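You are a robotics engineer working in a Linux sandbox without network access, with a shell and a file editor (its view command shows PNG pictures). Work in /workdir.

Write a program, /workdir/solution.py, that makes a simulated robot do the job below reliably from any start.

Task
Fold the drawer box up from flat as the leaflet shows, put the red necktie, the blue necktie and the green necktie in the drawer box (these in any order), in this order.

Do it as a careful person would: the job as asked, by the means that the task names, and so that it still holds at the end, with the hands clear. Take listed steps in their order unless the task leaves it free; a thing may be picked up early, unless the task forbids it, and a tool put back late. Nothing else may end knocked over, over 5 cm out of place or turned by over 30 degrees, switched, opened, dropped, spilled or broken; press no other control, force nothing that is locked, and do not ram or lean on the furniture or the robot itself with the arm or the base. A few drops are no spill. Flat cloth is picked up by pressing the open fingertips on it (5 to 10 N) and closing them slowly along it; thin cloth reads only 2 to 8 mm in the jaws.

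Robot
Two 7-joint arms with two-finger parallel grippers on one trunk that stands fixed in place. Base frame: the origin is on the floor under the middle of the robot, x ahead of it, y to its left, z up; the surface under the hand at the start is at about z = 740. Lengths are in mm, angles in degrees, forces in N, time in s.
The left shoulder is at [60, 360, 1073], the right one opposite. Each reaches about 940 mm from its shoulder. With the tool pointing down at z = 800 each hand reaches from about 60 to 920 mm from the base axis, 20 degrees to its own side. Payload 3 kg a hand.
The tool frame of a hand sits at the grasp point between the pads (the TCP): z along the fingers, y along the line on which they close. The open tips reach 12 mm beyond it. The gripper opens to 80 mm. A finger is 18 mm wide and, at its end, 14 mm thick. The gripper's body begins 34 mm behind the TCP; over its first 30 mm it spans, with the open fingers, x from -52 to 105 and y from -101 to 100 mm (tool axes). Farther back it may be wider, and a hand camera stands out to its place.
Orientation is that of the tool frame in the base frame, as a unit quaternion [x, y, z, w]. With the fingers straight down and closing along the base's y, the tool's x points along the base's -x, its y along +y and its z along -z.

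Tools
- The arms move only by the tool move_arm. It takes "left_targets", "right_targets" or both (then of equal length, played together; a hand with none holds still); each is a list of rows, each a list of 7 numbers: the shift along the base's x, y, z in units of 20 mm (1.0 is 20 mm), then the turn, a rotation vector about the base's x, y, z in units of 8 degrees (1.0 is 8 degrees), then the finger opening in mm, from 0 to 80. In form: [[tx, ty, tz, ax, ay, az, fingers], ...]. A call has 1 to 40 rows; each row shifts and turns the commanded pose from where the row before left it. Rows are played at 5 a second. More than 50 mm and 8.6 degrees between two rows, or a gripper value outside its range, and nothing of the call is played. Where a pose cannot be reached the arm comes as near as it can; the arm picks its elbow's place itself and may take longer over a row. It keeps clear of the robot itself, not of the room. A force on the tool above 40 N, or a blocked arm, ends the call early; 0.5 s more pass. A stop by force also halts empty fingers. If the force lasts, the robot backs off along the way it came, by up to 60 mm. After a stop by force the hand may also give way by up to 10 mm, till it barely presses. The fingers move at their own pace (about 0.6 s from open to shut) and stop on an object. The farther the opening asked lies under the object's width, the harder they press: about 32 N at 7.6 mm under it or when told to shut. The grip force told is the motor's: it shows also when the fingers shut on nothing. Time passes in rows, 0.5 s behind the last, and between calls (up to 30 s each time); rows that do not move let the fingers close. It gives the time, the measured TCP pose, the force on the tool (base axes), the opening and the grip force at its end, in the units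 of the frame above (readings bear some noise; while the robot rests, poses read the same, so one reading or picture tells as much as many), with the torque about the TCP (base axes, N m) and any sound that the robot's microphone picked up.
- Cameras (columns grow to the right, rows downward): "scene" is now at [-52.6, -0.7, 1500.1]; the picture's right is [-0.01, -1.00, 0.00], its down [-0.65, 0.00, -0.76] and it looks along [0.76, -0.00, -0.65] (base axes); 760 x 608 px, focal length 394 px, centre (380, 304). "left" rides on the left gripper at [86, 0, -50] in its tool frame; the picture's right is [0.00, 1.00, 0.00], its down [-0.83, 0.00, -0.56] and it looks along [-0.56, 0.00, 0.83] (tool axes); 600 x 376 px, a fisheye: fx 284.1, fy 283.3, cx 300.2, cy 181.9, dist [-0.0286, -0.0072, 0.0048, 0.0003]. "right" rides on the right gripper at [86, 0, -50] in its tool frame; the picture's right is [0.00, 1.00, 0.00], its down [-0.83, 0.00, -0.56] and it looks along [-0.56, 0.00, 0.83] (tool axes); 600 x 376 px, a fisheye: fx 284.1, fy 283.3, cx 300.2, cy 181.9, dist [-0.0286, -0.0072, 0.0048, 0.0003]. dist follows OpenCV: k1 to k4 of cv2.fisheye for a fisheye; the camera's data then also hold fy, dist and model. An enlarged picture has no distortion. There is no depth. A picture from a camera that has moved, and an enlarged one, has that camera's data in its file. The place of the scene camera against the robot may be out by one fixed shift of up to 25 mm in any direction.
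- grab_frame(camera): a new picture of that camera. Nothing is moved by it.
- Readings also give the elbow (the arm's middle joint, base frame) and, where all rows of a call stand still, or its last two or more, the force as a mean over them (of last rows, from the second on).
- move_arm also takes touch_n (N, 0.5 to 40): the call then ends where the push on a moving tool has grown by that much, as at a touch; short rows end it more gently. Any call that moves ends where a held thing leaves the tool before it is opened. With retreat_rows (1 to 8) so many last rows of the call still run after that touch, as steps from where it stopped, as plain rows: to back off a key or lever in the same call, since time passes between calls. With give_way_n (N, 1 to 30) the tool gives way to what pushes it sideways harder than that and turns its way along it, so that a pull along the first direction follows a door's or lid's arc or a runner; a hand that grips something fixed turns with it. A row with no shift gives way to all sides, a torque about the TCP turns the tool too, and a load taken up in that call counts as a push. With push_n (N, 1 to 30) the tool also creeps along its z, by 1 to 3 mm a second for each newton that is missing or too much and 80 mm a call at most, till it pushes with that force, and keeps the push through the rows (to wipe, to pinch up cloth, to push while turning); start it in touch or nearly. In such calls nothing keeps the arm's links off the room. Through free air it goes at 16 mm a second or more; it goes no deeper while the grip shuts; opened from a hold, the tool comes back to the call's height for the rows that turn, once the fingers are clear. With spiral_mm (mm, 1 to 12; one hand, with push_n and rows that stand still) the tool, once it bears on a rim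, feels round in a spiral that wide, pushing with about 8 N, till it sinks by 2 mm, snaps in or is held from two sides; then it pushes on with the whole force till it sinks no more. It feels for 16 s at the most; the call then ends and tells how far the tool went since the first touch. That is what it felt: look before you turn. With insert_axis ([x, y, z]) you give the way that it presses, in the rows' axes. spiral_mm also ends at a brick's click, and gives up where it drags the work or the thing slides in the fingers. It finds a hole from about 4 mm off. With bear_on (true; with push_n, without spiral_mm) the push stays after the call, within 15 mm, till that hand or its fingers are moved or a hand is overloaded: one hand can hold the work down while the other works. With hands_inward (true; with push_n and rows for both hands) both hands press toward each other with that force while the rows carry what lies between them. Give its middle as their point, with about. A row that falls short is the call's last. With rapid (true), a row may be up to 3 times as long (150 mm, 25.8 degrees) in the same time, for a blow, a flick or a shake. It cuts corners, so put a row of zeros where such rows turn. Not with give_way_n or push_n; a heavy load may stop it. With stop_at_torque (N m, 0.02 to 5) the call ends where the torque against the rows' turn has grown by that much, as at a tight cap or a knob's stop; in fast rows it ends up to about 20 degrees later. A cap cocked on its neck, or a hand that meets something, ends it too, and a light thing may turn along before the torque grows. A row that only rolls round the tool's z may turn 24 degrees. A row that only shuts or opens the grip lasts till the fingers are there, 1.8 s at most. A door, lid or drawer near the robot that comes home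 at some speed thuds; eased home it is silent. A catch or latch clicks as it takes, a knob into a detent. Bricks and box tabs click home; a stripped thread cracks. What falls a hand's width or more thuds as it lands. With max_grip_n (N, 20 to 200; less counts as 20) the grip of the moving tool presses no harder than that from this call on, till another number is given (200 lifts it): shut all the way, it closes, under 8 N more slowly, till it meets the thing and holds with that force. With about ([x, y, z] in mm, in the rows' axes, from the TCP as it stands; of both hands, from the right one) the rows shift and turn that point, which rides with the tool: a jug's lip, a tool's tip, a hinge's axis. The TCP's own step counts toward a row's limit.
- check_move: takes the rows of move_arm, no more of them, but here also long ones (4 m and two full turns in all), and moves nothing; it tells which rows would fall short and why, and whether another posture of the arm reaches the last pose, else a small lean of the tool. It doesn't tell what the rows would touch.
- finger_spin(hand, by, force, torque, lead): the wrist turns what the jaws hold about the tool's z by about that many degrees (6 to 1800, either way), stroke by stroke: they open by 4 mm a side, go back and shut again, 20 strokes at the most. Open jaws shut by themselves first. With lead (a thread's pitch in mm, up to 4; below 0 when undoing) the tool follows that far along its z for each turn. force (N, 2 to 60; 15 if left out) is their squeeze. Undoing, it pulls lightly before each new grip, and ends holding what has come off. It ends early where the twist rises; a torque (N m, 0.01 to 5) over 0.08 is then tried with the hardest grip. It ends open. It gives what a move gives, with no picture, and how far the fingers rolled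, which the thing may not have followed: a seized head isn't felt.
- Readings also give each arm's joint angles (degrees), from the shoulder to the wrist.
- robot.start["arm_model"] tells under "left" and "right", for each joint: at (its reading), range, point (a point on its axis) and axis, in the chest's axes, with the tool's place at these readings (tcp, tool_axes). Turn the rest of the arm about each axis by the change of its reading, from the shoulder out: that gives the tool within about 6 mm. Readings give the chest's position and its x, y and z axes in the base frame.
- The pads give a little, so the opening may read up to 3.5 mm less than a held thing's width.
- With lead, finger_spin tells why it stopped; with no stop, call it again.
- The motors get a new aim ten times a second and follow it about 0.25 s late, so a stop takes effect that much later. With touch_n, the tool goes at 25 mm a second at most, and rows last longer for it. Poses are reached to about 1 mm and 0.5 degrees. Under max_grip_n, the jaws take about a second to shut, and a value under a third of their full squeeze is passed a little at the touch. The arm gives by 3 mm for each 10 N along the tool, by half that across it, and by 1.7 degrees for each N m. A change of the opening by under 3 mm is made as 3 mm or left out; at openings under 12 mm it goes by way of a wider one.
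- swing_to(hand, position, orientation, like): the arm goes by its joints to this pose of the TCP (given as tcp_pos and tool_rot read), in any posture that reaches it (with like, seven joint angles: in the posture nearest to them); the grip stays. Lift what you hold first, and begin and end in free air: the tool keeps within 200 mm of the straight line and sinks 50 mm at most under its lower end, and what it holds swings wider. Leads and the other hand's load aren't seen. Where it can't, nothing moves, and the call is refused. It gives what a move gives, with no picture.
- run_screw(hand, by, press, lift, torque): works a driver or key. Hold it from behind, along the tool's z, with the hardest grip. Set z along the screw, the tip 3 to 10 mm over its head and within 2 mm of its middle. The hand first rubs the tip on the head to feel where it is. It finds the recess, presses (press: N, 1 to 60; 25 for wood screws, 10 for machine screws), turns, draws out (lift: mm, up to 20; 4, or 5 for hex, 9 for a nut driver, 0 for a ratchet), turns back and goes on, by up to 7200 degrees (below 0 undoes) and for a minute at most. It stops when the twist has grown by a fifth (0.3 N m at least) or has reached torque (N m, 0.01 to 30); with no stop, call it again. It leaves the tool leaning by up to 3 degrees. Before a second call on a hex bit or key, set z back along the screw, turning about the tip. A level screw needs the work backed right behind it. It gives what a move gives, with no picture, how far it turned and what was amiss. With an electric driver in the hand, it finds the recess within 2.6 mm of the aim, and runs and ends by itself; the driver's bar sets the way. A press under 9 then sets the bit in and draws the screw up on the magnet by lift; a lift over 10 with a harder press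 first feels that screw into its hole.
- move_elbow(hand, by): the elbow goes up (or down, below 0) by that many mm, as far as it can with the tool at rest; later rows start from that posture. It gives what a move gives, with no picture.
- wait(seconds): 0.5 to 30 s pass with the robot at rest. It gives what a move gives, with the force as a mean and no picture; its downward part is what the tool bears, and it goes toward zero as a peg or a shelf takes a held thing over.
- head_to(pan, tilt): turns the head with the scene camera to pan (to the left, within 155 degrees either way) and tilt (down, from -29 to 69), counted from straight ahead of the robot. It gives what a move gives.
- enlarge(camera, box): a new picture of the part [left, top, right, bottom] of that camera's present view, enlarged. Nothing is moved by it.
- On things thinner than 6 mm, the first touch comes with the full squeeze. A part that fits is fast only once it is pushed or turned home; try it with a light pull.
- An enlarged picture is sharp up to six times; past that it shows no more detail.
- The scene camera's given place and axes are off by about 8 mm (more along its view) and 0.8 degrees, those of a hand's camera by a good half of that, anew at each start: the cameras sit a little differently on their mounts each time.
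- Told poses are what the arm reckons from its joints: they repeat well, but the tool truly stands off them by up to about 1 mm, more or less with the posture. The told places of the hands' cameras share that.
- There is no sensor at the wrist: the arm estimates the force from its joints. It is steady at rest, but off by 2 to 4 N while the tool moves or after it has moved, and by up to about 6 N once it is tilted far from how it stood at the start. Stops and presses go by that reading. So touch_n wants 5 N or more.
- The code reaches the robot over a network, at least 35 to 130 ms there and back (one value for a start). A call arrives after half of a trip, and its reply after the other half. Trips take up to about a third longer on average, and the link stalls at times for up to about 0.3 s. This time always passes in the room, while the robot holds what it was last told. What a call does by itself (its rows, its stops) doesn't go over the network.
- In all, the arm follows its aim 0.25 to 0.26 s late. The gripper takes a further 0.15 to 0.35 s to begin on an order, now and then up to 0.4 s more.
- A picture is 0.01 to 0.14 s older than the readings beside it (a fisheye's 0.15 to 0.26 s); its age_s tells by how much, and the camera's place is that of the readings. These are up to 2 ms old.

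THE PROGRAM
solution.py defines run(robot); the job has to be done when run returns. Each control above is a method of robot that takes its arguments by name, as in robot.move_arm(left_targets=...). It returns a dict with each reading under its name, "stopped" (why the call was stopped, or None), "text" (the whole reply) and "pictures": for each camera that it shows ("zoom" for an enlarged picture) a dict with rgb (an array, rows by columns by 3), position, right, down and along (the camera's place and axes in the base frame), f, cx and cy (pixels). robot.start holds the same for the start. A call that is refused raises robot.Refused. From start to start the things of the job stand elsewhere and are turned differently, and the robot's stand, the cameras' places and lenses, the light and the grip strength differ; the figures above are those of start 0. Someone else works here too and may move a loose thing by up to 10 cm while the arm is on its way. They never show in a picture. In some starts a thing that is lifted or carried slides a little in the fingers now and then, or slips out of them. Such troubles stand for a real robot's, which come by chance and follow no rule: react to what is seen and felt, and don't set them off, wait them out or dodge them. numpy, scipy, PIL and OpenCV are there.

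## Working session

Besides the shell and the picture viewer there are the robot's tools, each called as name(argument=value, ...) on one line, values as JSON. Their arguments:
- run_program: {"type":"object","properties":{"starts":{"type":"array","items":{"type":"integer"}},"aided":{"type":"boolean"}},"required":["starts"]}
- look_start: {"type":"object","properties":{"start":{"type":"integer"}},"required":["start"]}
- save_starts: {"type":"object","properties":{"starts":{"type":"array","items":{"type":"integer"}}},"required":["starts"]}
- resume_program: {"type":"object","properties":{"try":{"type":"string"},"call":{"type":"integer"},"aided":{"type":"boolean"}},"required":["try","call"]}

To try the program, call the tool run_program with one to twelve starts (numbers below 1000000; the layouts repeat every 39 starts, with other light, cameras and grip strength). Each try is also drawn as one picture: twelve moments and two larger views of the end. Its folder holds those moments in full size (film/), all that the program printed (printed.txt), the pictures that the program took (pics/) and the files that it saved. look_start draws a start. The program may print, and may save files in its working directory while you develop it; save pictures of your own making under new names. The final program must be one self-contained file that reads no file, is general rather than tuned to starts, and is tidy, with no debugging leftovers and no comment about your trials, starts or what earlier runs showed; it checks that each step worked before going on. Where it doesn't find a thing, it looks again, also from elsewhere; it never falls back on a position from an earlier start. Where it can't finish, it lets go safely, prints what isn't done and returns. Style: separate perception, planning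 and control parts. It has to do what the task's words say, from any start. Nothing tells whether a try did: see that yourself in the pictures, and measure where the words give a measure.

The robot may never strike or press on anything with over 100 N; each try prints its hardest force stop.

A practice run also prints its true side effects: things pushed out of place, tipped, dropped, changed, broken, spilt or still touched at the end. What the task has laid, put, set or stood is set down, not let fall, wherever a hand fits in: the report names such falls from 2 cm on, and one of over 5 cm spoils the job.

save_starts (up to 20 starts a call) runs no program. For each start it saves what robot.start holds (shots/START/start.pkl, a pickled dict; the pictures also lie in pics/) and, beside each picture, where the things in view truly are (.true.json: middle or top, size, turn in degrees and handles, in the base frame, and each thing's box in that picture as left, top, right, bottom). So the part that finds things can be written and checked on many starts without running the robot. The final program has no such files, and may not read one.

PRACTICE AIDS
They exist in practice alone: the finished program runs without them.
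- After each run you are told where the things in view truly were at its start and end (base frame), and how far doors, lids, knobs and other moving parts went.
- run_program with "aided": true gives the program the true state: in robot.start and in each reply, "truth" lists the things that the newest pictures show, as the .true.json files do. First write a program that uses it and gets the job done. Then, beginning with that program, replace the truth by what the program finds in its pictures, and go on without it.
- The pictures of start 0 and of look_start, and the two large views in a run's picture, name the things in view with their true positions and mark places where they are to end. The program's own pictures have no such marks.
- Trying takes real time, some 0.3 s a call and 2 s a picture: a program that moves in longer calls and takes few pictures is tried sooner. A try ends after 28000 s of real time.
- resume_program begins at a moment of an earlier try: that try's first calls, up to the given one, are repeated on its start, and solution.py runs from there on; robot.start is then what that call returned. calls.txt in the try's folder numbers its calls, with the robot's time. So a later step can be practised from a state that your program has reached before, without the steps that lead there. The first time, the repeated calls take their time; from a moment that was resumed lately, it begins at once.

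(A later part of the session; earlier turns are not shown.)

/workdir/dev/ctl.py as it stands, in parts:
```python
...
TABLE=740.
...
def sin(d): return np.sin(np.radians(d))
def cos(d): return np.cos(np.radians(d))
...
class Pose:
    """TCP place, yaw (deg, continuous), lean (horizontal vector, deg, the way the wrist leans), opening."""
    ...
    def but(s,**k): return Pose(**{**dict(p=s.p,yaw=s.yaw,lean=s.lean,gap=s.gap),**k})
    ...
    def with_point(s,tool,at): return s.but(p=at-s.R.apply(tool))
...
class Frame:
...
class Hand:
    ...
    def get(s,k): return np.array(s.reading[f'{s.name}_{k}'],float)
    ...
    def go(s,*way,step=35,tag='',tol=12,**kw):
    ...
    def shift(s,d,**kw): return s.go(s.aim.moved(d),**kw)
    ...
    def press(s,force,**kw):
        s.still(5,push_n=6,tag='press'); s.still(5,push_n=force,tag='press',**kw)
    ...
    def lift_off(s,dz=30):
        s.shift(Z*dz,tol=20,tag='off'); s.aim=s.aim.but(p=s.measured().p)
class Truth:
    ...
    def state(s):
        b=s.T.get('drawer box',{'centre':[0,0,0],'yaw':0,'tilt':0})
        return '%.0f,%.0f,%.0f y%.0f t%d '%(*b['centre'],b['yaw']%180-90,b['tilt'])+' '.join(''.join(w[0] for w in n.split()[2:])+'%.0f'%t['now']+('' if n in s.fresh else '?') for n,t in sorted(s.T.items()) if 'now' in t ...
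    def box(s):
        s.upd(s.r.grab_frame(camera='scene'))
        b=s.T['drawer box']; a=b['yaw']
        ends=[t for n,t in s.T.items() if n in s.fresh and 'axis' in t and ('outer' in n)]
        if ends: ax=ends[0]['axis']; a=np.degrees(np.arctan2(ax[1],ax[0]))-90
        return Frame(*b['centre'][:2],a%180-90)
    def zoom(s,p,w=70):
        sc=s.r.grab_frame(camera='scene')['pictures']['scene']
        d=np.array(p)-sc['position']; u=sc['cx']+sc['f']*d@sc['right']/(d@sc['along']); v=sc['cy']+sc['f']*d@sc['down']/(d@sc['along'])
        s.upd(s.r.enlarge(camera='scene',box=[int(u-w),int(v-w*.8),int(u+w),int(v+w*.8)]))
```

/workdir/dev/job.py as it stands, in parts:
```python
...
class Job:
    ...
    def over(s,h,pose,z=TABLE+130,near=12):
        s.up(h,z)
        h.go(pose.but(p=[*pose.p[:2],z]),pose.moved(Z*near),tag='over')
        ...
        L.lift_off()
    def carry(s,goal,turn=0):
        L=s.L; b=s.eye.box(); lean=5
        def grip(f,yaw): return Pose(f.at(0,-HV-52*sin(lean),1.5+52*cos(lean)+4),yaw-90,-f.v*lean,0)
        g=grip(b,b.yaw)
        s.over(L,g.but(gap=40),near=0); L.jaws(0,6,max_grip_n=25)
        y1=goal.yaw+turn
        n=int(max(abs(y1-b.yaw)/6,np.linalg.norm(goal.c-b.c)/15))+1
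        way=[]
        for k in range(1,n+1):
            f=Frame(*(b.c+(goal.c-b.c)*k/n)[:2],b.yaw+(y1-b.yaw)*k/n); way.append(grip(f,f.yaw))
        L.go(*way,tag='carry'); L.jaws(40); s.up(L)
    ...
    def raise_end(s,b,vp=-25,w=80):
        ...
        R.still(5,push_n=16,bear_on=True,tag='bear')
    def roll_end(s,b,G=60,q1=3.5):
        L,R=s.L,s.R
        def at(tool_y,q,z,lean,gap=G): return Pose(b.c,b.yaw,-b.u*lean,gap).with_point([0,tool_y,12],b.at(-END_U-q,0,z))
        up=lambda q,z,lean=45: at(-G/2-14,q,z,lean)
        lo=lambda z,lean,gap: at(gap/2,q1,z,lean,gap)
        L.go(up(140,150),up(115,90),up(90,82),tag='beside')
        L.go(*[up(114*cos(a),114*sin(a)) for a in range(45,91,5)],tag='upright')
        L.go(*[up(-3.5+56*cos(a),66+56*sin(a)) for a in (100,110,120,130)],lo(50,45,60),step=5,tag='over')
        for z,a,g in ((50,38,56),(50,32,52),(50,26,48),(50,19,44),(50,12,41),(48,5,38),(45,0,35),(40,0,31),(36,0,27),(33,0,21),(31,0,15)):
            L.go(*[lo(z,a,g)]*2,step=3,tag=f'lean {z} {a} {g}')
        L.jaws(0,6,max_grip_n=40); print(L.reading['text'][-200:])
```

```bash
cd /workdir && grep -n "bear" runs/039_start37/printed.txt | cut -c1-150; grep -E " 32[3-9]\.| 33[0-1]\." runs/039_start37/calls.txt; python - <<'EOF'
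s=open('dev/job.py').read()
s=s[:s.index('    def roll_end')]
s+='''    def hold_end(s,b):
        R=s.R
        s.over(R,Pose(b.at(EAR_U,0,67+12),b.yaw+90,gap=60),z=TABLE+140,near=3); R.press(16,bear_on=True)
    def roll_end(s,b,G=60,q1=3.5):
        L,R=s.L,s.R
        def at(tool_y,q,z,lean,gap=G): return Pose(b.c,b.yaw,-b.u*lean,gap).with_point([0,tool_y,12],b.at(-END_U-q,0,z))
        up=lambda q,z,lean=45: at(-G/2-14,q,z,lean)
        lo=lambda z,lean,gap: at(gap/2,q1,z,lean,gap)
        L.go(up(140,150),up(115,90),up(90,82),tag='beside')
        L.go(*[up(114*cos(a),114*sin(a)) for a in range(45,91,5)],*[up(-3.5+56*cos(a),66+56*sin(a)) for a in (100,110,120,130)],lo(50,45,60),step=8,tag='over')
        way=[]
        for z,a,g in ((50,38,56),(50,32,52),(50,26,48),(50,19,44),(50,12,41),(48,5,38),(45,0,35),(40,0,31),(35,0,27),(30,0,23)): way+=[lo(z,a,g)]*2
        L.go(*way,step=3,tag='roll')
        def pinch(lean):
            gap=float(L.get('finger_gap'))
            return Pose(b.c,b.yaw,-b.u*lean,0).with_point([0,gap/2,3],b.at(-END_U-2.0,0,37))
        L.go(pinch(-9).but(gap=23),step=3,tag='lean in'); L.go(*[pinch(-9).but(p=L.aim.p+b.u*-1.5)]*6,tag='pinch')
        for k in range(5):
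            heard=''
            for a in (0,7,0,-9):
                L.go(*[pinch(a)]*3,step=3,tag=f'rock {a}'); heard+=L.reading.get('heard') or ''
            if 'click' in heard: break
        L.go(*[pinch(0).but(gap=24)]*5,tag='open')
        L.shift(-Z*6,step=3,tag='palm'); L.press(22); L.lift_off(60)
        R.lift_off(); s.up(L); s.up(R)
'''
s=s.replace("def carry(s,goal,turn=0):\n        L=s.L; b=s.eye.box(); lean=5","def carry(s,goal,turn=0,lean=5):\n        L=s.L; b=s.eye.box()")
open('dev/job.py','w').write(s)
EOF
cat > dev/m.py <<'EOF'
def run(robot):
    J=Job(robot,362,190); L,R=J.L,J.R; R.aim.gap=50
    J.roll_end(J.eye.box())
    R.go(Pose([400,-250,1000],90))
    J.carry(Frame(480,190,0),180,lean=1); J.up(L); J.raise_end(J.eye.box(),w=88)
    J.hold_end(J.eye.box()); J.roll_end(J.eye.box())
    R.go(Pose([400,-250,1000],90)); L.go(Pose([450,520,950],0)); J.eye.zoom(J.eye.box().c,70); print(J.eye.state())
EOF
cat dev/ctl.py dev/job.py dev/m.py > solution.py
```

```text
24:[326] r bear [480.7  64.9 813.3] e[1.4 0.9 4.3] F[-1.5 -4.4 15.7] g48.8 q3=21 q7=-31| 478,190,741 y0 t0 bw86 fw88 lbe86? lfe86 low49 rbe87 rfe85  
147 323.0 s move_arm
148 324.1 s move_arm
149 325.7 s move_arm
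150 325.7 s grab_frame
151 329.5 s move_arm
```

resume_program(try="039_start37", call=149, aided=true)

```text
start 37: the program crashed; ended at 392 s after 36 calls; force stops 0; side effects: none; picture: runs/042_start37/film.png
truly, at the start (base frame, mm): drawer box middle [597.0, 146.0, 741.0], turned -87.0 degrees; necktie middle [628.0, -219.0, 776.0], turned -173.0 degrees; drawer box inside top [601.0, 146.0, 743.0], turned -87.0 degrees; necktie middle [537.0, -230.0, 776.0], turned -103.0 degrees; necktie middle [446.0, -240.0, 776.0], turned -33.0 degrees; necktie board middle [537.0, -230.0, 744.0], turned 97.0 degrees; drawer box leaflet middle [876.0, 241.0, 873.0], turned -77.0 degrees; drawer box left back ear middle [691.0, 308.0, 741.0], turned to 0.0 degrees (shut 90.0, open 0.0); drawer box back wall middle [700.0, 151.0, 741.0], turned to 0.0 degrees (shut 90.0, open 0.0); drawer box left outer wall middle [589.0, 306.0, 741.0], turned to 0.0 degrees (shut 90.0, open 0.0); drawer box left wall top middle [587.0, 340.0, 741.0], turned to 0.0 degrees (shut 90.0, open 0.0); drawer box right inner wall middle [608.0, -83.0, 741.0], turned to 0.0 degrees (shut 90.0, open 0.0); drawer box right front ear middle [503.0, -16.0, 741.0], turned to 0.0 degrees (shut 90.0, open 0.0); drawer box left inner wall middle [586.0, 375.0, 741.0], turned to 0.0 degrees (shut 90.0, open 0.0); drawer box right wall top middle [606.0, -49.0, 741.0], turned to 0.0 degrees (shut 90.0, open 0.0); drawer box left front ear middle [487.0, 298.0, 741.0], turned to 0.0 degrees (shut 90.0, open 0.0)
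truly, at the end (base frame, mm): drawer box middle [480.0, 190.0, 741.0], turned 90.0 degrees; necktie middle [628.0, -219.0, 776.0], turned -173.0 degrees; drawer box inside top [476.0, 190.0, 743.0], turned 90.0 degrees; necktie middle [537.0, -230.0, 776.0], turned -103.0 degrees; necktie middle [446.0, -240.0, 776.0], turned -33.0 degrees; drawer box front wall middle [552.0, 189.0, 773.0], turned to 89.3 degrees (shut 90.0, open 0.0); drawer box left wall top middle [480.0, 64.0, 805.0], turned to 90.2 degrees (shut 90.0, open 0.0); drawer box left back ear middle [440.0, 64.0, 773.0], turned to 89.6 degrees (shut 90.0, open 0.0); drawer box left outer wall middle [480.0, 61.0, 773.0], turned to 89.6 degrees (shut 90.0, open 0.0); drawer box left inner wall middle [480.0, 68.0, 773.0], turned to 89.2 degrees (shut 90.0, open 0.0); drawer box left front ear middle [520.0, 64.0, 772.0], turned to 89.6 degrees (shut 90.0, open 0.0); drawer box right front ear middle [520.0, 317.0, 772.0], turned to 86.0 degrees (shut 90.0, open 0.0); drawer box back wall middle [408.0, 190.0, 773.0], turned to 87.5 degrees (shut 90.0, open 0.0); drawer box right back ear middle [440.0, 317.0, 773.0], turned to 86.1 degrees (shut 90.0, open 0.0); drawer box right outer wall middle [481.0, 350.0, 742.0], turned to 0.1 degrees (shut 90.0, open 0.0); drawer box right wall top middle [481.0, 384.0, 742.0], turned to 0.8 degrees (shut 90.0, open 0.0)
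truly, parts that move: drawer box left back ear turns from 90 (shut) to 0 (open) degrees: 0 at the start, 0 to 91.8 on the way, 89.6 at the end; drawer box back wall turns from 90 (shut) to 0 (open) degrees: 0 at the start, 0 to 87.5 on the way, 87.5 at the end; drawer box left outer wall turns from 90 (shut) to 0 (open) degrees: 0 at the start, 0 to 90.7 on the way, 89.6 at the end; drawer box left wall top turns from 90 (shut) to 0 (open) degrees: 0 at the start, -0.1 to 98.4 on the way, 90.2 at the end; drawer box right inner wall turns from 90 (shut) to 0 (open) degrees: 0 at the start, 0 to 0.8 on the way, 0.7 at the end; drawer box right front ear turns from 90 (shut) to 0 (open) degrees: 0 at the start, 0 to 87.3 on the way, 86 at the end; drawer box left inner wall turns from 90 (shut) to 0 (open) degrees: 0 at the start, 0 to 110.3 on the way, 89.2 at the end; drawer box right wall top turns from 90 (shut) to 0 (open) degrees: 0 at the start, -0.2 to 1 on the way, 0.8 at the end
89] l elbow [552.8 190.6 870. ] e[0.4 0.6 0. ] F[-1.4  1.  -2.3] g40.0/0 q3=-28| 480,190,741 y0 t0 bw88 fw89 lbe90 lfe90 liw89 low90 lwt90 rbe86 rfe86  
[390] l elbow [552.8 190.3 869.8] e[ 0.4  0.3 -0.2] F[-1.4  0.7 -2.3] g40.0/0 q3=-28| 480,190,741 y0 t0 bw88 fw89 lbe90 lfe90 liw89 low90 lwt90 rbe86 rfe86  
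[392] r over [405.6  42.2 900.4] e[ -1.  -57.8 104.9] F[-0.4 -0.6 -0.6] g40.0/0 q3=8| 480,190,741 y0 t0 bw88 fw89 lbe90 lfe90 liw89 low90 lwt90 rbe86 rfe86   right hand out of reach, approached as far as the arm can=row 10 (row 10: the arm would meet the other arm; short by 28.
time_s: 392.3
left_tcp_pos: [552.8, 190.5, 869.8]
left_tool_rot: [0.709, -0.705, -0.007, 0.006]
left_ft_force: [-1.8, 0.3, -1.5]
left_ft_torque: [0.0, -0.32, -0.01]
left_finger_gap: 40.0
left_finger_force: 0.1
left_joint angles: [48.3, 17.0, -28.5, 132.2, 14.7, 34.7, 98.9]
left_elbow: [196.9, 265.0, 1354.1]
right_tcp_pos: [405.6, 42.2, 900.4]
right_tool_rot: [0.71, -0.705, 0.007, -0.003]
right_ft_force: [-0.4, -0.6, -0.6]
right_ft_torque: [0.14, 0.04, 0.14]
right_finger_gap: 40.0
right_finger_force: 0.0
right_joint angles: [41.8, 11.9, 7.6, 131.4, -4.0, 36.7, -37.9]
right_elbow: [161.1, -254.9, 1365.0]
right hand out of reach, approached as far as the arm can: row 10 (row 10: the arm would meet the other arm; short by 28.0 mm and 0.0 degrees)
right joints allow a turn about the tool's z of: [110.0, -10.0]
chest position: [0.2, 0.2, 1073.0]
chest axes: [[1.0, 0.0001, 0.0], [-0.0001, 1.0, 0.0], [0.0, 0.0, 1.0]]
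head pan, tilt: [-6.5, 49.6]
Traceback (most recent call last):
  File "solution.py", line 224, in run
    J.carry(Frame(480,190,0),180,lean=1); J.up(L); J.raise_end(J.eye.box(),w=88)
                                                   ~~~~~~~~~~~^^^^^^^^^^^^^^^^^^
  File "solution.py", line 178, in raise_end
    s.over(R,g.but(gap=40),z=TABLE+140,near=0); R.jaws(0,6,max_grip_n=200)
    ~~~~~~^^^^^^^^^^^^^^^^^^^^^^^^^^^^^^^^^^^^
  File "solution.py", line 112, in over
    h.go(pose.but(p=[*pose.p[:2],z]),pose.moved(Z*near),tag='over')
    ~~~~^^^^^^^^^^^^^^^^^^^^^^^^^^^^^^^^^^^^^^^^^^^^^^^^^^^^^^^^^^^
  File "solution.py", line 65, in go
    print(r['text']); raise Stuck('fell short')
                      ^^^^^^^^^^^^^^^^^^^^^^^^^
<run_path>.Stuck: fell short
```

```bash
cd /workdir && sed -E 's/ (lbe|lfe|rbe|rfe)(89|90|86|87|85)\??//g; s/\] l /]l /' runs/042_start37/printed.txt | cut -c1-170 | head -48
```

```text
[330]l beside [475.  447.4 798.7] e[-0.4 -0.4 -0.7] F[-1.3  3.  -1.1] g60.3/0 q3=-29| 478,190,742 y0 t0 bw86 fw88? low49  
[336]l over [474.9 309.5 820. ] e[-1.9  0.5  0.3] F[-1.   6.1 -0.2] g60.3/0 q3=-22| 478,190,742 y1 t0 bw86? fw88 liw12 low90 lwt45 rbe88  
[342]l roll [475.3 308.8 783. ] e[-1.5 -1.4  1. ] F[ 0.  -1.3  3.5] g22.6/1 q3=-29| 478,190,741 y1 t0 bw86? fw88 liw61 low89 lwt98 rbe88  
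[343]l lean in [475.2 308.4 781.2] e[-1.6 -0.2  3. ] F[-2.5  2.6  9.8] g25.2/8 q3=-40| 478,190,741 y1 t0 bw86? fw88 liw62 low89 lwt98 rbe88  
[345]l pinch [475.2 308.3 781.3] e[-1.6 -1.8  3.1] F[-2.8 -0.7  8.9] g24.4/17 q3=-39| 478,190,741 y1 t0 bw86? fw88 liw68 low90 lwt94 rbe88  
[346]l rock 0 [475.  309.2 781. ] e[-1.8  1.2  1. ] F[-2.8  5.7  4. ] g18.9/18 q3=-26| 478,189,741 y1 t0 bw86? fw88 liw81 low90 lwt84 rbe88  
[348]l rock 7 [475.2 312.6 781.4] e[-1.6  1.4  0.3] F[-1.   7.1 -0.4] g15.5/19 q3=-19| 478,189,741 y1 t0 bw86? fw88 liw91 low89 lwt79 rbe88  
[349]l rock 0 [475.2 311.4 781.9] e[-1.6 -1.   1.9] F[-0.1 -1.5  3.2] g15.5/19 q3=-26| 478,189,741 y1 t0 bw86? fw88 liw94 low90 lwt76 rbe88  
[350]l rock -9 [475.3 310.7 782.6] e[-1.5 -1.4  3.8] F[-2.4  0.2  6. ] g17.8/24 q3=-37| 478,189,741 y1 t0 bw86? fw88 liw96 low90 lwt74 rbe88  
[352]l rock 0 [475.4 313.2 782. ] e[-1.4  1.9  2. ] F[-0.3  7.5  4.3] g9.6/17 q3=-26| 478,189,741 y1 t0 bw86? fw88 liw110 low90 lwt69 rbe88  
[354]l rock 7 [475.4 313.7 781.5] e[-1.3 -2.1  0.9] F[-2.  -2.2  2.9] g10.7/19 q3=-17| 478,189,741 y1 t0 bw86? fw88 liw110 low90 lwt70 rbe88  
[355]l rock 0 [475.3 314.  781.2] e[-1.5 -0.8  1.2] F[-1.6 -0.9  2.2] g9.6/16 q3=-25| 478,189,741 y1 t0 bw86? fw88 liw102 low90 lwt78 rbe88  
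[356]l rock -9 [475.4 313.5 781. ] e[-1.4 -1.5  1.8] F[-1.2 -2.3  3.4] g11.5/22 q3=-37| 478,189,741 y1 t0 bw86? fw88 liw100 low90 lwt80 rbe88  heard: click, click heard=c
[358]l open [475.5 314.2 780.2] e[-1.3 -0.2  0.2] F[ 1.8  0.  -1.9] g24.1/0 q3=-23| 478,189,742 y1 t0 bw86? fw88 liw99 low90 lwt80 rbe88  
[359]l palm [474.9 314.1 774.1] e[-1.9 -0.3  0.1] F[-0.4  1.1 -0.6] g24.1/0 q3=-22| 478,189,742 y1 t0 bw86? fw88 liw99 low90 lwt80 rbe88  
[361]l press [475.  314.2 773. ] e[-1.8 -0.2 -1. ] F[-4.4  0.2  6.3] g24.1/0 q3=-21| 478,189,741 y1 t0 bw86? fw88 liw99 low90 lwt80 rbe88  
[362]l press [475.1 313.7 771.9] e[-1.7 -0.7 -1.1] F[-7.6 -1.2 19.9] g24.1/0 q3=-21| 478,189,741 y1 t0 bw86? fw88 liw89 low90 lwt90 rbe88  
[363]l off [475.4 313.9 825.2] e[-1.4 -0.5 -6.7] F[-0.5 -0.4 -1.8] g24.1/0 q3=-35| 478,189,742 y1 t0 bw87 fw88? liw89 low90 lwt90 rbe88  
[364] r off [479.   63.8 834.9] e[-1.8 -1.2 -8.4] F[-2.3 -0.1  0.2] g50.3/0 q3=22| 478,189,741 y1 t0 bw87? fw89 liw89 low90 lwt90  
[365]l up [475.6 313.6 869.4] e[ 0.2 -0.3 -0.6] F[-1.4  2.4 -1.8] g24.1/0 q3=-43| 478,189,741 y1 t0 bw87 fw89? liw89 low90 lwt90  
[366]l elbow [475.4 314.  869.4] e[ 0.   0.1 -0.6] F[-1.4  2.5 -1.9] g24.1/0 q3=-43| 478,189,741 y1 t0 bw87 fw89? liw89 low90 lwt90  
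[367] r up [479.3  64.3 869.8] e[ 0.3  0.5 -0.2] F[ 0.9 -0.8  1.4] g50.3/0 q3=24| 478,189,741 y1 t0 bw87? fw89 liw89 low90 lwt90  
[368] r elbow [479.2  64.6 870.1] e[0.2 0.8 0.1] F[ 0.5 -1.8 -0.4] g50.3/0 q3=3| 478,189,741 y1 t0 bw87? fw89 liw89 low90 lwt90  
[371] r  [ 400.5 -249.2  999.3] e[ 0.5  0.8 -0.7] F[ 2.2 -0.5 -0.1] g79.9/0 q3=-10| 478,189,741 y1 t0 bw87 fw89 liw89 low90 lwt90  
[372]l elbow [475.6 314.1 869.4] e[ 0.2  0.2 -0.6] F[-1.5  1.2 -0.3] g24.1/0 q3=-43| 478,189,741 y1 t0 bw87 fw89 liw89 low90 lwt90  
[376]l over [405.5 188.4 796.9] e[-0.1  0.1 -0.6] F[-1.   0.2 -0.1] g40.0/0 q3=-24| 478,189,741 y1 t0 bw87 fw89 liw89 low90 lwt90  
[378]l jaws 0 [405.8 188.2 796.8] e[ 0.2 -0.1 -0.7] F[-0.3 -0.3 -1.1] g3.0/24 q3=-24| 478,189,742 y1 t0 bw87 fw89 liw89 low90 lwt90  
[384]l carry [552.7 190.6 796.8] e[ 0.3  0.6 -0.7] F[-0.4 -0.6 -3.4] g3.0/24 q3=-53| 480,190,742 y0 t0 bw88 fw89 liw89 low90 lwt90  
[386]l jaws 40 [552.8 189.8 796.7] e[ 0.4 -0.2 -0.8] F[-0.4  0.3 -2.8] g40.0/0 q3=-53| 480,190,741 y0 t0 bw88 fw89 liw89 low90 lwt90  
[387]l up [552.4 190.2 869.4] e[-0.   0.2 -0.6] F[-1.8  0.8 -1.6] g40.0/0 q3=-65| 480,190,741 y0 t0 bw88 fw89 liw89 low90 lwt90  
[389]l elbow [552.8 190.6 870. ] e[0.4 0.6 0. ] F[-1.4  1.  -2.3] g40.0/0 q3=-28| 480,190,741 y0 t0 bw88 fw89 liw89 low90 lwt90  
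[390]l elbow [552.8 190.3 869.8] e[ 0.4  0.3 -0.2] F[-1.4  0.7 -2.3] g40.0/0 q3=-28| 480,190,741 y0 t0 bw88 fw89 liw89 low90 lwt90  
[392] r over [405.6  42.2 900.4] e[ -1.  -57.8 104.9] F[-0.4 -0.6 -0.6] g40.0/0 q3=8| 480,190,741 y0 t0 bw88 fw89 liw89 low90 lwt90   right hand out of reach, approached 
time_s: 392.3
left_tcp_pos: [552.8, 190.5, 869.8]
left_tool_rot: [0.709, -0.705, -0.007, 0.006]
left_ft_force: [-1.8, 0.3, -1.5]
left_ft_torque: [0.0, -0.32, -0.01]
left_finger_gap: 40.0
left_finger_force: 0.1
left_joint angles: [48.3, 17.0, -28.5, 132.2, 14.7, 34.7, 98.9]
left_elbow: [196.9, 265.0, 1354.1]
right_tcp_pos: [405.6, 42.2, 900.4]
right_tool_rot: [0.71, -0.705, 0.007, -0.003]
right_ft_force: [-0.4, -0.6, -0.6]
right_ft_torque: [0.14, 0.04, 0.14]
right_finger_gap: 40.0
right_finger_force: 0.0
```

```bash
cd /workdir && cat dev/ctl.py && cat dev/job.py && cat dev/m.py
```

```text
import numpy as np, cv2
from scipy.spatial.transform import Rotation as Rot
np.set_printoptions(precision=1,suppress=True,linewidth=200)
X,Y,Z=np.eye(3)
TABLE=740.
DOWN=Rot.from_quat([0,1,0,0])
def sin(d): return np.sin(np.radians(d))
def cos(d): return np.cos(np.radians(d))
class Stuck(Exception): pass
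class Pose:
    """TCP place, yaw (deg, continuous), lean (horizontal vector, deg, the way the wrist leans), opening."""
    def __init__(s,p,yaw,lean=(0,0,0),gap=80.):
        s.p=np.array(p,float); s.yaw=float(yaw); s.lean=np.array(lean,float); s.gap=float(gap)
    @property
    def R(s): return Rot.from_rotvec(np.cross(Z,s.lean),degrees=True)*Rot.from_euler('z',s.yaw,degrees=True)*DOWN
    def but(s,**k): return Pose(**{**dict(p=s.p,yaw=s.yaw,lean=s.lean,gap=s.gap),**k})
    def moved(s,d): return s.but(p=s.p+d)
    def with_point(s,tool,at): return s.but(p=at-s.R.apply(tool))
    def toward(s,o,t): return Pose(s.p+(o.p-s.p)*t,s.yaw+(o.yaw-s.yaw)*t,s.lean+(o.lean-s.lean)*t,o.gap)
class Frame:
    def __init__(s,x,y,yaw):
        s.c=np.array([x,y,TABLE]); s.yaw=float(yaw)
        s.v=np.array([cos(yaw),sin(yaw),0]); s.u=np.array([sin(yaw),-cos(yaw),0])
    def at(s,u,v,z=0): return s.c+s.u*u+s.v*v+Z*z
class Hand:
    def __init__(s,robot,name,log):
        s.robot,s.name,s.log=robot,name,log
        s.reading=robot.start; s.aim=s.measured()
    def get(s,k): return np.array(s.reading[f'{s.name}_{k}'],float)
    def measured(s):
        R=Rot.from_quat(s.get('tool_rot')); up=-R.apply(Z)
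        h=np.hypot(up[0],up[1]); lean=np.array([up[0],up[1],0])/max(h,1e-9)*np.degrees(np.arctan2(h,up[2]))
        y=(Rot.from_rotvec(np.cross(Z,lean),degrees=True).inv()*R).apply(Y)
        yaw=np.degrees(np.arctan2(-y[0],y[1]))
        p=s.get('tcp_pos'); side=1 if s.name=='left' else -1
        mid=np.degrees(np.arctan2(p[1]-360*side,p[0]-60))-45*side
        near=s.aim.yaw if hasattr(s,'aim') else mid
        return Pose(p,near+(yaw-near+180)%360-180,lean,min(80,s.aim.gap if hasattr(s,'aim') else s.get('finger_gap')))
    def rows(s,way,step,dstep=8):
        out=[]; a=s.aim
        for b in way:
            n=int(max(1,np.ceil(np.linalg.norm(b.p-a.p)/step),np.ceil(np.hypot(b.yaw-a.yaw,np.linalg.norm(b.lean-a.lean))*1.05/dstep)))
            out+=[a.toward(b,k/n) for k in range(1,n+1)]; a=b
        return out
    def go(s,*way,step=35,tag='',tol=12,**kw):
        poses=s.rows(way,step)
        for i in range(0,len(poses),40):
            part=poses[i:i+40]; rows=[]; a=s.aim
            for b in part:
                rows.append([float(x) for x in (*(b.p-a.p)/20,*(b.R*a.R.inv()).as_rotvec(degrees=True)/8,b.gap)]); a=b
            s.reading=s.robot.move_arm(**{s.name+'_targets':rows},**kw); s.aim=a
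            m=s.measured(); r=s.reading
            s.log(s,tag,m)
            if r['stopped'] and 'held thing left' in r['stopped']:
                s.aim=m
                rest=poses[i:]; k=int(np.argmin([np.linalg.norm(p.p-m.p)+abs(p.yaw-m.yaw)+np.linalg.norm(p.lean-m.lean) for p in rest]))
                return s.go(*rest[k:],step=step,tag=tag+'+',tol=tol,**kw)
            if r['stopped']:
                s.aim=m
                if 'touch_n' in kw and 'limit' not in r['stopped']: return True
                raise Stuck(r['stopped'])
            if 'push_n' in kw:
                z=np.array(kw.get('insert_axis',a.R.apply(Z))); s.aim=a.moved(z*((m.p-a.p)@z))
            elif np.linalg.norm(m.p-a.p)>tol:
                print(r['text']); raise Stuck('fell short')
        return False
    def shift(s,d,**kw): return s.go(s.aim.moved(d),**kw)
    def still(s,n,**kw): return s.go(*[s.aim]*n,**kw)
    def jaws(s,gap,n=4,**kw):
        s.go(*[s.aim.but(gap=gap)]*n,tag=f'jaws {gap}',**kw); return float(s.get('finger_gap'))
    def press(s,force,**kw):
        s.still(5,push_n=6,tag='press'); s.still(5,push_n=force,tag='press',**kw)
    def raise_elbow(s):
        if abs(s.get('joint angles')[2])>20:
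            s.reading=s.robot.move_elbow(hand=s.name,by=200); s.log(s,'elbow',s.measured())
    def lift_off(s,dz=30):
        s.shift(Z*dz,tol=20,tag='off'); s.aim=s.aim.but(p=s.measured().p)
class Truth:
    def __init__(s,robot):
        s.r=robot; s.T={}; s.upd(robot.start); s.fresh=set()
    def upd(s,r):
        tr=r.get('truth') or []
        s.fresh={t['name'] for t in tr}
        for t in tr: s.T[t['name']]=t
    def log(s,h,tag,m):
        r=h.reading; s.upd(r)
        tail=[t for t in r['text'].split('head pan, tilt')[1].split('\n')[1:] if t and 'stops so far' not in t]
        print(f"[{r['time_s']:.0f}] {h.name[0]} {tag} {m.p} e{m.p-h.aim.p} F{h.get('ft_force')} g{h.get('finger_gap')}/{h.get('finger_force'):.0f} q3={h.get('joint angles')[2]:.0f}|",s.state(),(r['stopped'] or '')[28:70],' '.join(tail)[:160] if not r['stopped'] else '',*[f'{k}={r[k]}'[:120] for k in r if ('sound' in k or 'reach' in k or 'hear' in k or 'micro' in k) and tag!='elbow'])
    def state(s):
        b=s.T.get('drawer box',{'centre':[0,0,0],'yaw':0,'tilt':0})
        return '%.0f,%.0f,%.0f y%.0f t%d '%(*b['centre'],b['yaw']%180-90,b['tilt'])+' '.join(''.join(w[0] for w in n.split()[2:])+'%.0f'%t['now']+('' if n in s.fresh else '?') for n,t in sorted(s.T.items()) if 'now' in t and abs(t['now'])>1.5)
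    def box(s):
        s.upd(s.r.grab_frame(camera='scene'))
        b=s.T['drawer box']; a=b['yaw']
        ends=[t for n,t in s.T.items() if n in s.fresh and 'axis' in t and ('outer' in n)]
        if ends: ax=ends[0]['axis']; a=np.degrees(np.arctan2(ax[1],ax[0]))-90
        return Frame(*b['centre'][:2],a%180-90)
    def zoom(s,p,w=70):
        sc=s.r.grab_frame(camera='scene')['pictures']['scene']
        d=np.array(p)-sc['position']; u=sc['cx']+sc['f']*d@sc['right']/(d@sc['along']); v=sc['cy']+sc['f']*d@sc['down']/(d@sc['along'])
        s.upd(s.r.enlarge(camera='scene',box=[int(u-w),int(v-w*.8),int(u+w),int(v+w*.8)]))
HV=71.5; WALL=63.3; EAR_U=125.; END_U=128.2
class Job:
    def __init__(s,robot,edge,yc):
        s.robot=robot; s.eye=Truth(robot); s.edge=edge; s.yc=yc
        s.L=Hand(robot,'left',s.eye.log); s.R=Hand(robot,'right',s.eye.log)
    def up(s,h,z=TABLE+130):
        if h.aim.p[2]<z: h.shift(Z*(z-h.aim.p[2]),tag='up')
        h.raise_elbow()
    def over(s,h,pose,z=TABLE+130,near=12):
        s.up(h,z)
        h.go(pose.but(p=[*pose.p[:2],z]),pose.moved(Z*near),tag='over')
    def drag(s,goal):
        L=s.L
        for k in range(4):
            b=s.eye.box()
            if np.linalg.norm(b.c-goal.c)<12 and abs(b.yaw-goal.yaw)<5: break
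            s.over(L,Pose(b.at(0,0,15),b.yaw,gap=80),z=TABLE+60,near=3); L.press(11)
            z=L.aim.p[2]
            L.go(Pose([*goal.c[:2],z],goal.yaw,gap=80),step=6,push_n=11,tag='drag'); L.lift_off()
    def wall(s):
        L,R=s.L,s.R; b=s.eye.box()
        hold=Pose(b.c,b.yaw,b.v*8,80).with_point([0,0,12],b.at(-70,10,4.3))
        s.over(L,hold,near=3); L.press(20,bear_on=True)
        base=Pose(b.c,b.yaw+180,-b.v*45,40)
        def at(th,r=52): return base.with_point([9,0,12],b.at(80,-HV-r*cos(th)-1.5*sin(th),1.5+r*sin(th)-1.5*cos(th)))
        p=at(0)
        s.up(R,TABLE+200)
        R.go(p.moved(b.u*100-b.v*20+Z*200),p.moved(-b.v*22+Z*60),p.moved(-b.v*22-Z*16),tag='front')
        R.go(p.moved(-Z*16),step=10,tag='under')
        R.go(*[at(a) for a in range(0,46,5)],step=8,tag='raise')
        R.go(*[at(a) for a in range(50,138,4)],at(138),step=8,tag='fold')
        s.robot.wait(seconds=9)
        R.go(*[at(a) for a in range(130,60,-8)],step=8,tag='back')
        R.go(R.aim.moved(-b.v*15+Z*60),R.aim.moved(b.u*200+Z*150),tag='away')
        L.lift_off()
    def carry(s,goal,turn=0,lean=5):
        L=s.L; b=s.eye.box()
        def grip(f,yaw): return Pose(f.at(0,-HV-52*sin(lean),1.5+52*cos(lean)+4),yaw-90,-f.v*lean,0)
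        g=grip(b,b.yaw)
        s.over(L,g.but(gap=40),near=0); L.jaws(0,6,max_grip_n=25)
        y1=goal.yaw+turn
        n=int(max(abs(y1-b.yaw)/6,np.linalg.norm(goal.c-b.c)/15))+1
        way=[]
        for k in range(1,n+1):
            f=Frame(*(b.c+(goal.c-b.c)*k/n)[:2],b.yaw+(y1-b.yaw)*k/n); way.append(grip(f,f.yaw))
        L.go(*way,tag='carry'); L.jaws(40); s.up(L)
    def hold_flap(s,b):
        R=s.R
        hold=Pose(b.c,b.yaw+90,-b.u*12,80).with_point([-9,0,12],b.at(228,0,3.3))
        s.over(R,hold,z=TABLE+170,near=3); R.press(20,bear_on=True)
    def ear(s,b,side,w=78,far=152,hold=8):
        L=s.L
        d=side*b.v*cos(w)+Z*sin(w); n=-side*b.v*sin(w)+Z*cos(w)
        root=b.at(-EAR_U,side*HV,1.5)
        lean=side*b.v*(90-w)
        def at(phi,gap,t=43,r=48): return Pose(root+d*t+r*(-b.u*cos(phi)+n*sin(phi)),b.yaw-side*90+side*phi,lean,gap)
        s.up(L); L.go(at(0,30,130),at(0,30),tag='to ear')
        L.jaws(0,6,max_grip_n=20)
        for a in (45,90,120,135,far): 
            a0=(L.aim.yaw-b.yaw+side*90)*side
            L.go(*[at(x,0) for x in np.linspace(a0,a,int((a-a0)/6)+2)[1:]],tag=f'ear {a}')
        s.eye.upd(s.robot.wait(seconds=hold))
        L.go(*[at(x,0) for x in np.linspace(far,95,10)[1:]],tag='back')
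        L.jaws(30); L.go(at(95,30,110),tag='out')
    def hold_floor(s,b,u=10):
        R=s.R
        if R.aim.p[2]<TABLE+40: R.lift_off()
        hold=Pose(b.c,b.yaw+180,-b.v*8,80).with_point([-9,0,12],b.at(u,-5,3.3))
        s.over(R,hold,z=TABLE+150,near=3); R.press(20,bear_on=True)
    def wall_grip(s,b,u,w=80,t=54):
        d=-b.v*cos(w)+Z*sin(w)
        return Pose(b.at(u,-HV,1.5)+d*t,b.yaw+90,-b.v*(90-w),0)
    def raise_end(s,b,vp=-25,w=80):
        L,R=s.L,s.R
        if R.aim.p[2]<TABLE+40: R.lift_off()
        g=s.wall_grip(b,90,w)
        s.over(R,g.but(gap=40),z=TABLE+140,near=0); R.jaws(0,6,max_grip_n=200)
        R.go(g.but(p=g.p+Z*16+b.u*4,lean=g.lean+b.u*5),step=3,tag='tip')
        def at(q,z,lean): return Pose(b.c,b.yaw+90,-b.u*lean,10).with_point([9,0,12],b.at(-END_U-q,vp,z))
        s.up(L); L.go(at(160,130,50),at(160,18,50),tag='beside')
        L.go(at(112,18,50),at(95,35,50),step=8,tag='under')
        R.go(g,step=3,tag='level')
        L.go(*[at(100*cos(a),100*sin(a),np.interp(a,[40,105],[50,20])) for a in range(25,96,5)],tag='raise')
        s.eye.upd(s.robot.wait(seconds=6))
        L.go(at(60,110,20),at(130,150,20),step=10,tag='off')
        R.jaws(40); s.up(R)
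    def hold_ears(s,b):
        R=s.R
        def at(z,gap): return Pose(b.at(EAR_U+1,0,z+12),b.yaw+90,gap=gap)
        s.over(R,at(70,80),z=TABLE+140,near=0)
        R.go(at(65,80),step=2,tag='on ears')
        for z,g in ((63,72),(61,64),(59,56),(57,50)): R.go(*[at(z,g)]*3,tag=f'draw {g}')
        R.still(5,push_n=16,bear_on=True,tag='bear')
    def hold_end(s,b):
        R=s.R
        s.over(R,Pose(b.at(EAR_U,0,67+12),b.yaw+90,gap=60),z=TABLE+140,near=3); R.press(16,bear_on=True)
    def roll_end(s,b,G=60,q1=3.5):
        L,R=s.L,s.R
        def at(tool_y,q,z,lean,gap=G): return Pose(b.c,b.yaw,-b.u*lean,gap).with_point([0,tool_y,12],b.at(-END_U-q,0,z))
        up=lambda q,z,lean=45: at(-G/2-14,q,z,lean)
        lo=lambda z,lean,gap: at(gap/2,q1,z,lean,gap)
        L.go(up(140,150),up(115,90),up(90,82),tag='beside')
        L.go(*[up(114*cos(a),114*sin(a)) for a in range(45,91,5)],*[up(-3.5+56*cos(a),66+56*sin(a)) for a in (100,110,120,130)],lo(50,45,60),step=8,tag='over')
        way=[]
        for z,a,g in ((50,38,56),(50,32,52),(50,26,48),(50,19,44),(50,12,41),(48,5,38),(45,0,35),(40,0,31),(35,0,27),(30,0,23)): way+=[lo(z,a,g)]*2
        L.go(*way,step=3,tag='roll')
        def pinch(lean):
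            gap=float(L.get('finger_gap'))
            return Pose(b.c,b.yaw,-b.u*lean,0).with_point([0,gap/2,3],b.at(-END_U-2.0,0,37))
        L.go(pinch(-9).but(gap=23),step=3,tag='lean in'); L.go(*[pinch(-9).but(p=L.aim.p+b.u*-1.5)]*6,tag='pinch')
        for k in range(5):
            heard=''
            for a in (0,7,0,-9):
                L.go(*[pinch(a)]*3,step=3,tag=f'rock {a}'); heard+=L.reading.get('heard') or ''
            if 'click' in heard: break
        L.go(*[pinch(0).but(gap=24)]*5,tag='open')
        L.shift(-Z*6,step=3,tag='palm'); L.press(22); L.lift_off(60)
        R.lift_off(); s.up(L); s.up(R)
def run(robot):
    J=Job(robot,362,190); L,R=J.L,J.R; R.aim.gap=50
    J.roll_end(J.eye.box())
    R.go(Pose([400,-250,1000],90))
    J.carry(Frame(480,190,0),180,lean=1); J.up(L); J.raise_end(J.eye.box(),w=88)
    J.hold_end(J.eye.box()); J.roll_end(J.eye.box())
    R.go(Pose([400,-250,1000],90)); L.go(Pose([450,520,950],0)); J.eye.zoom(J.eye.box().c,70); print(J.eye.state())
```

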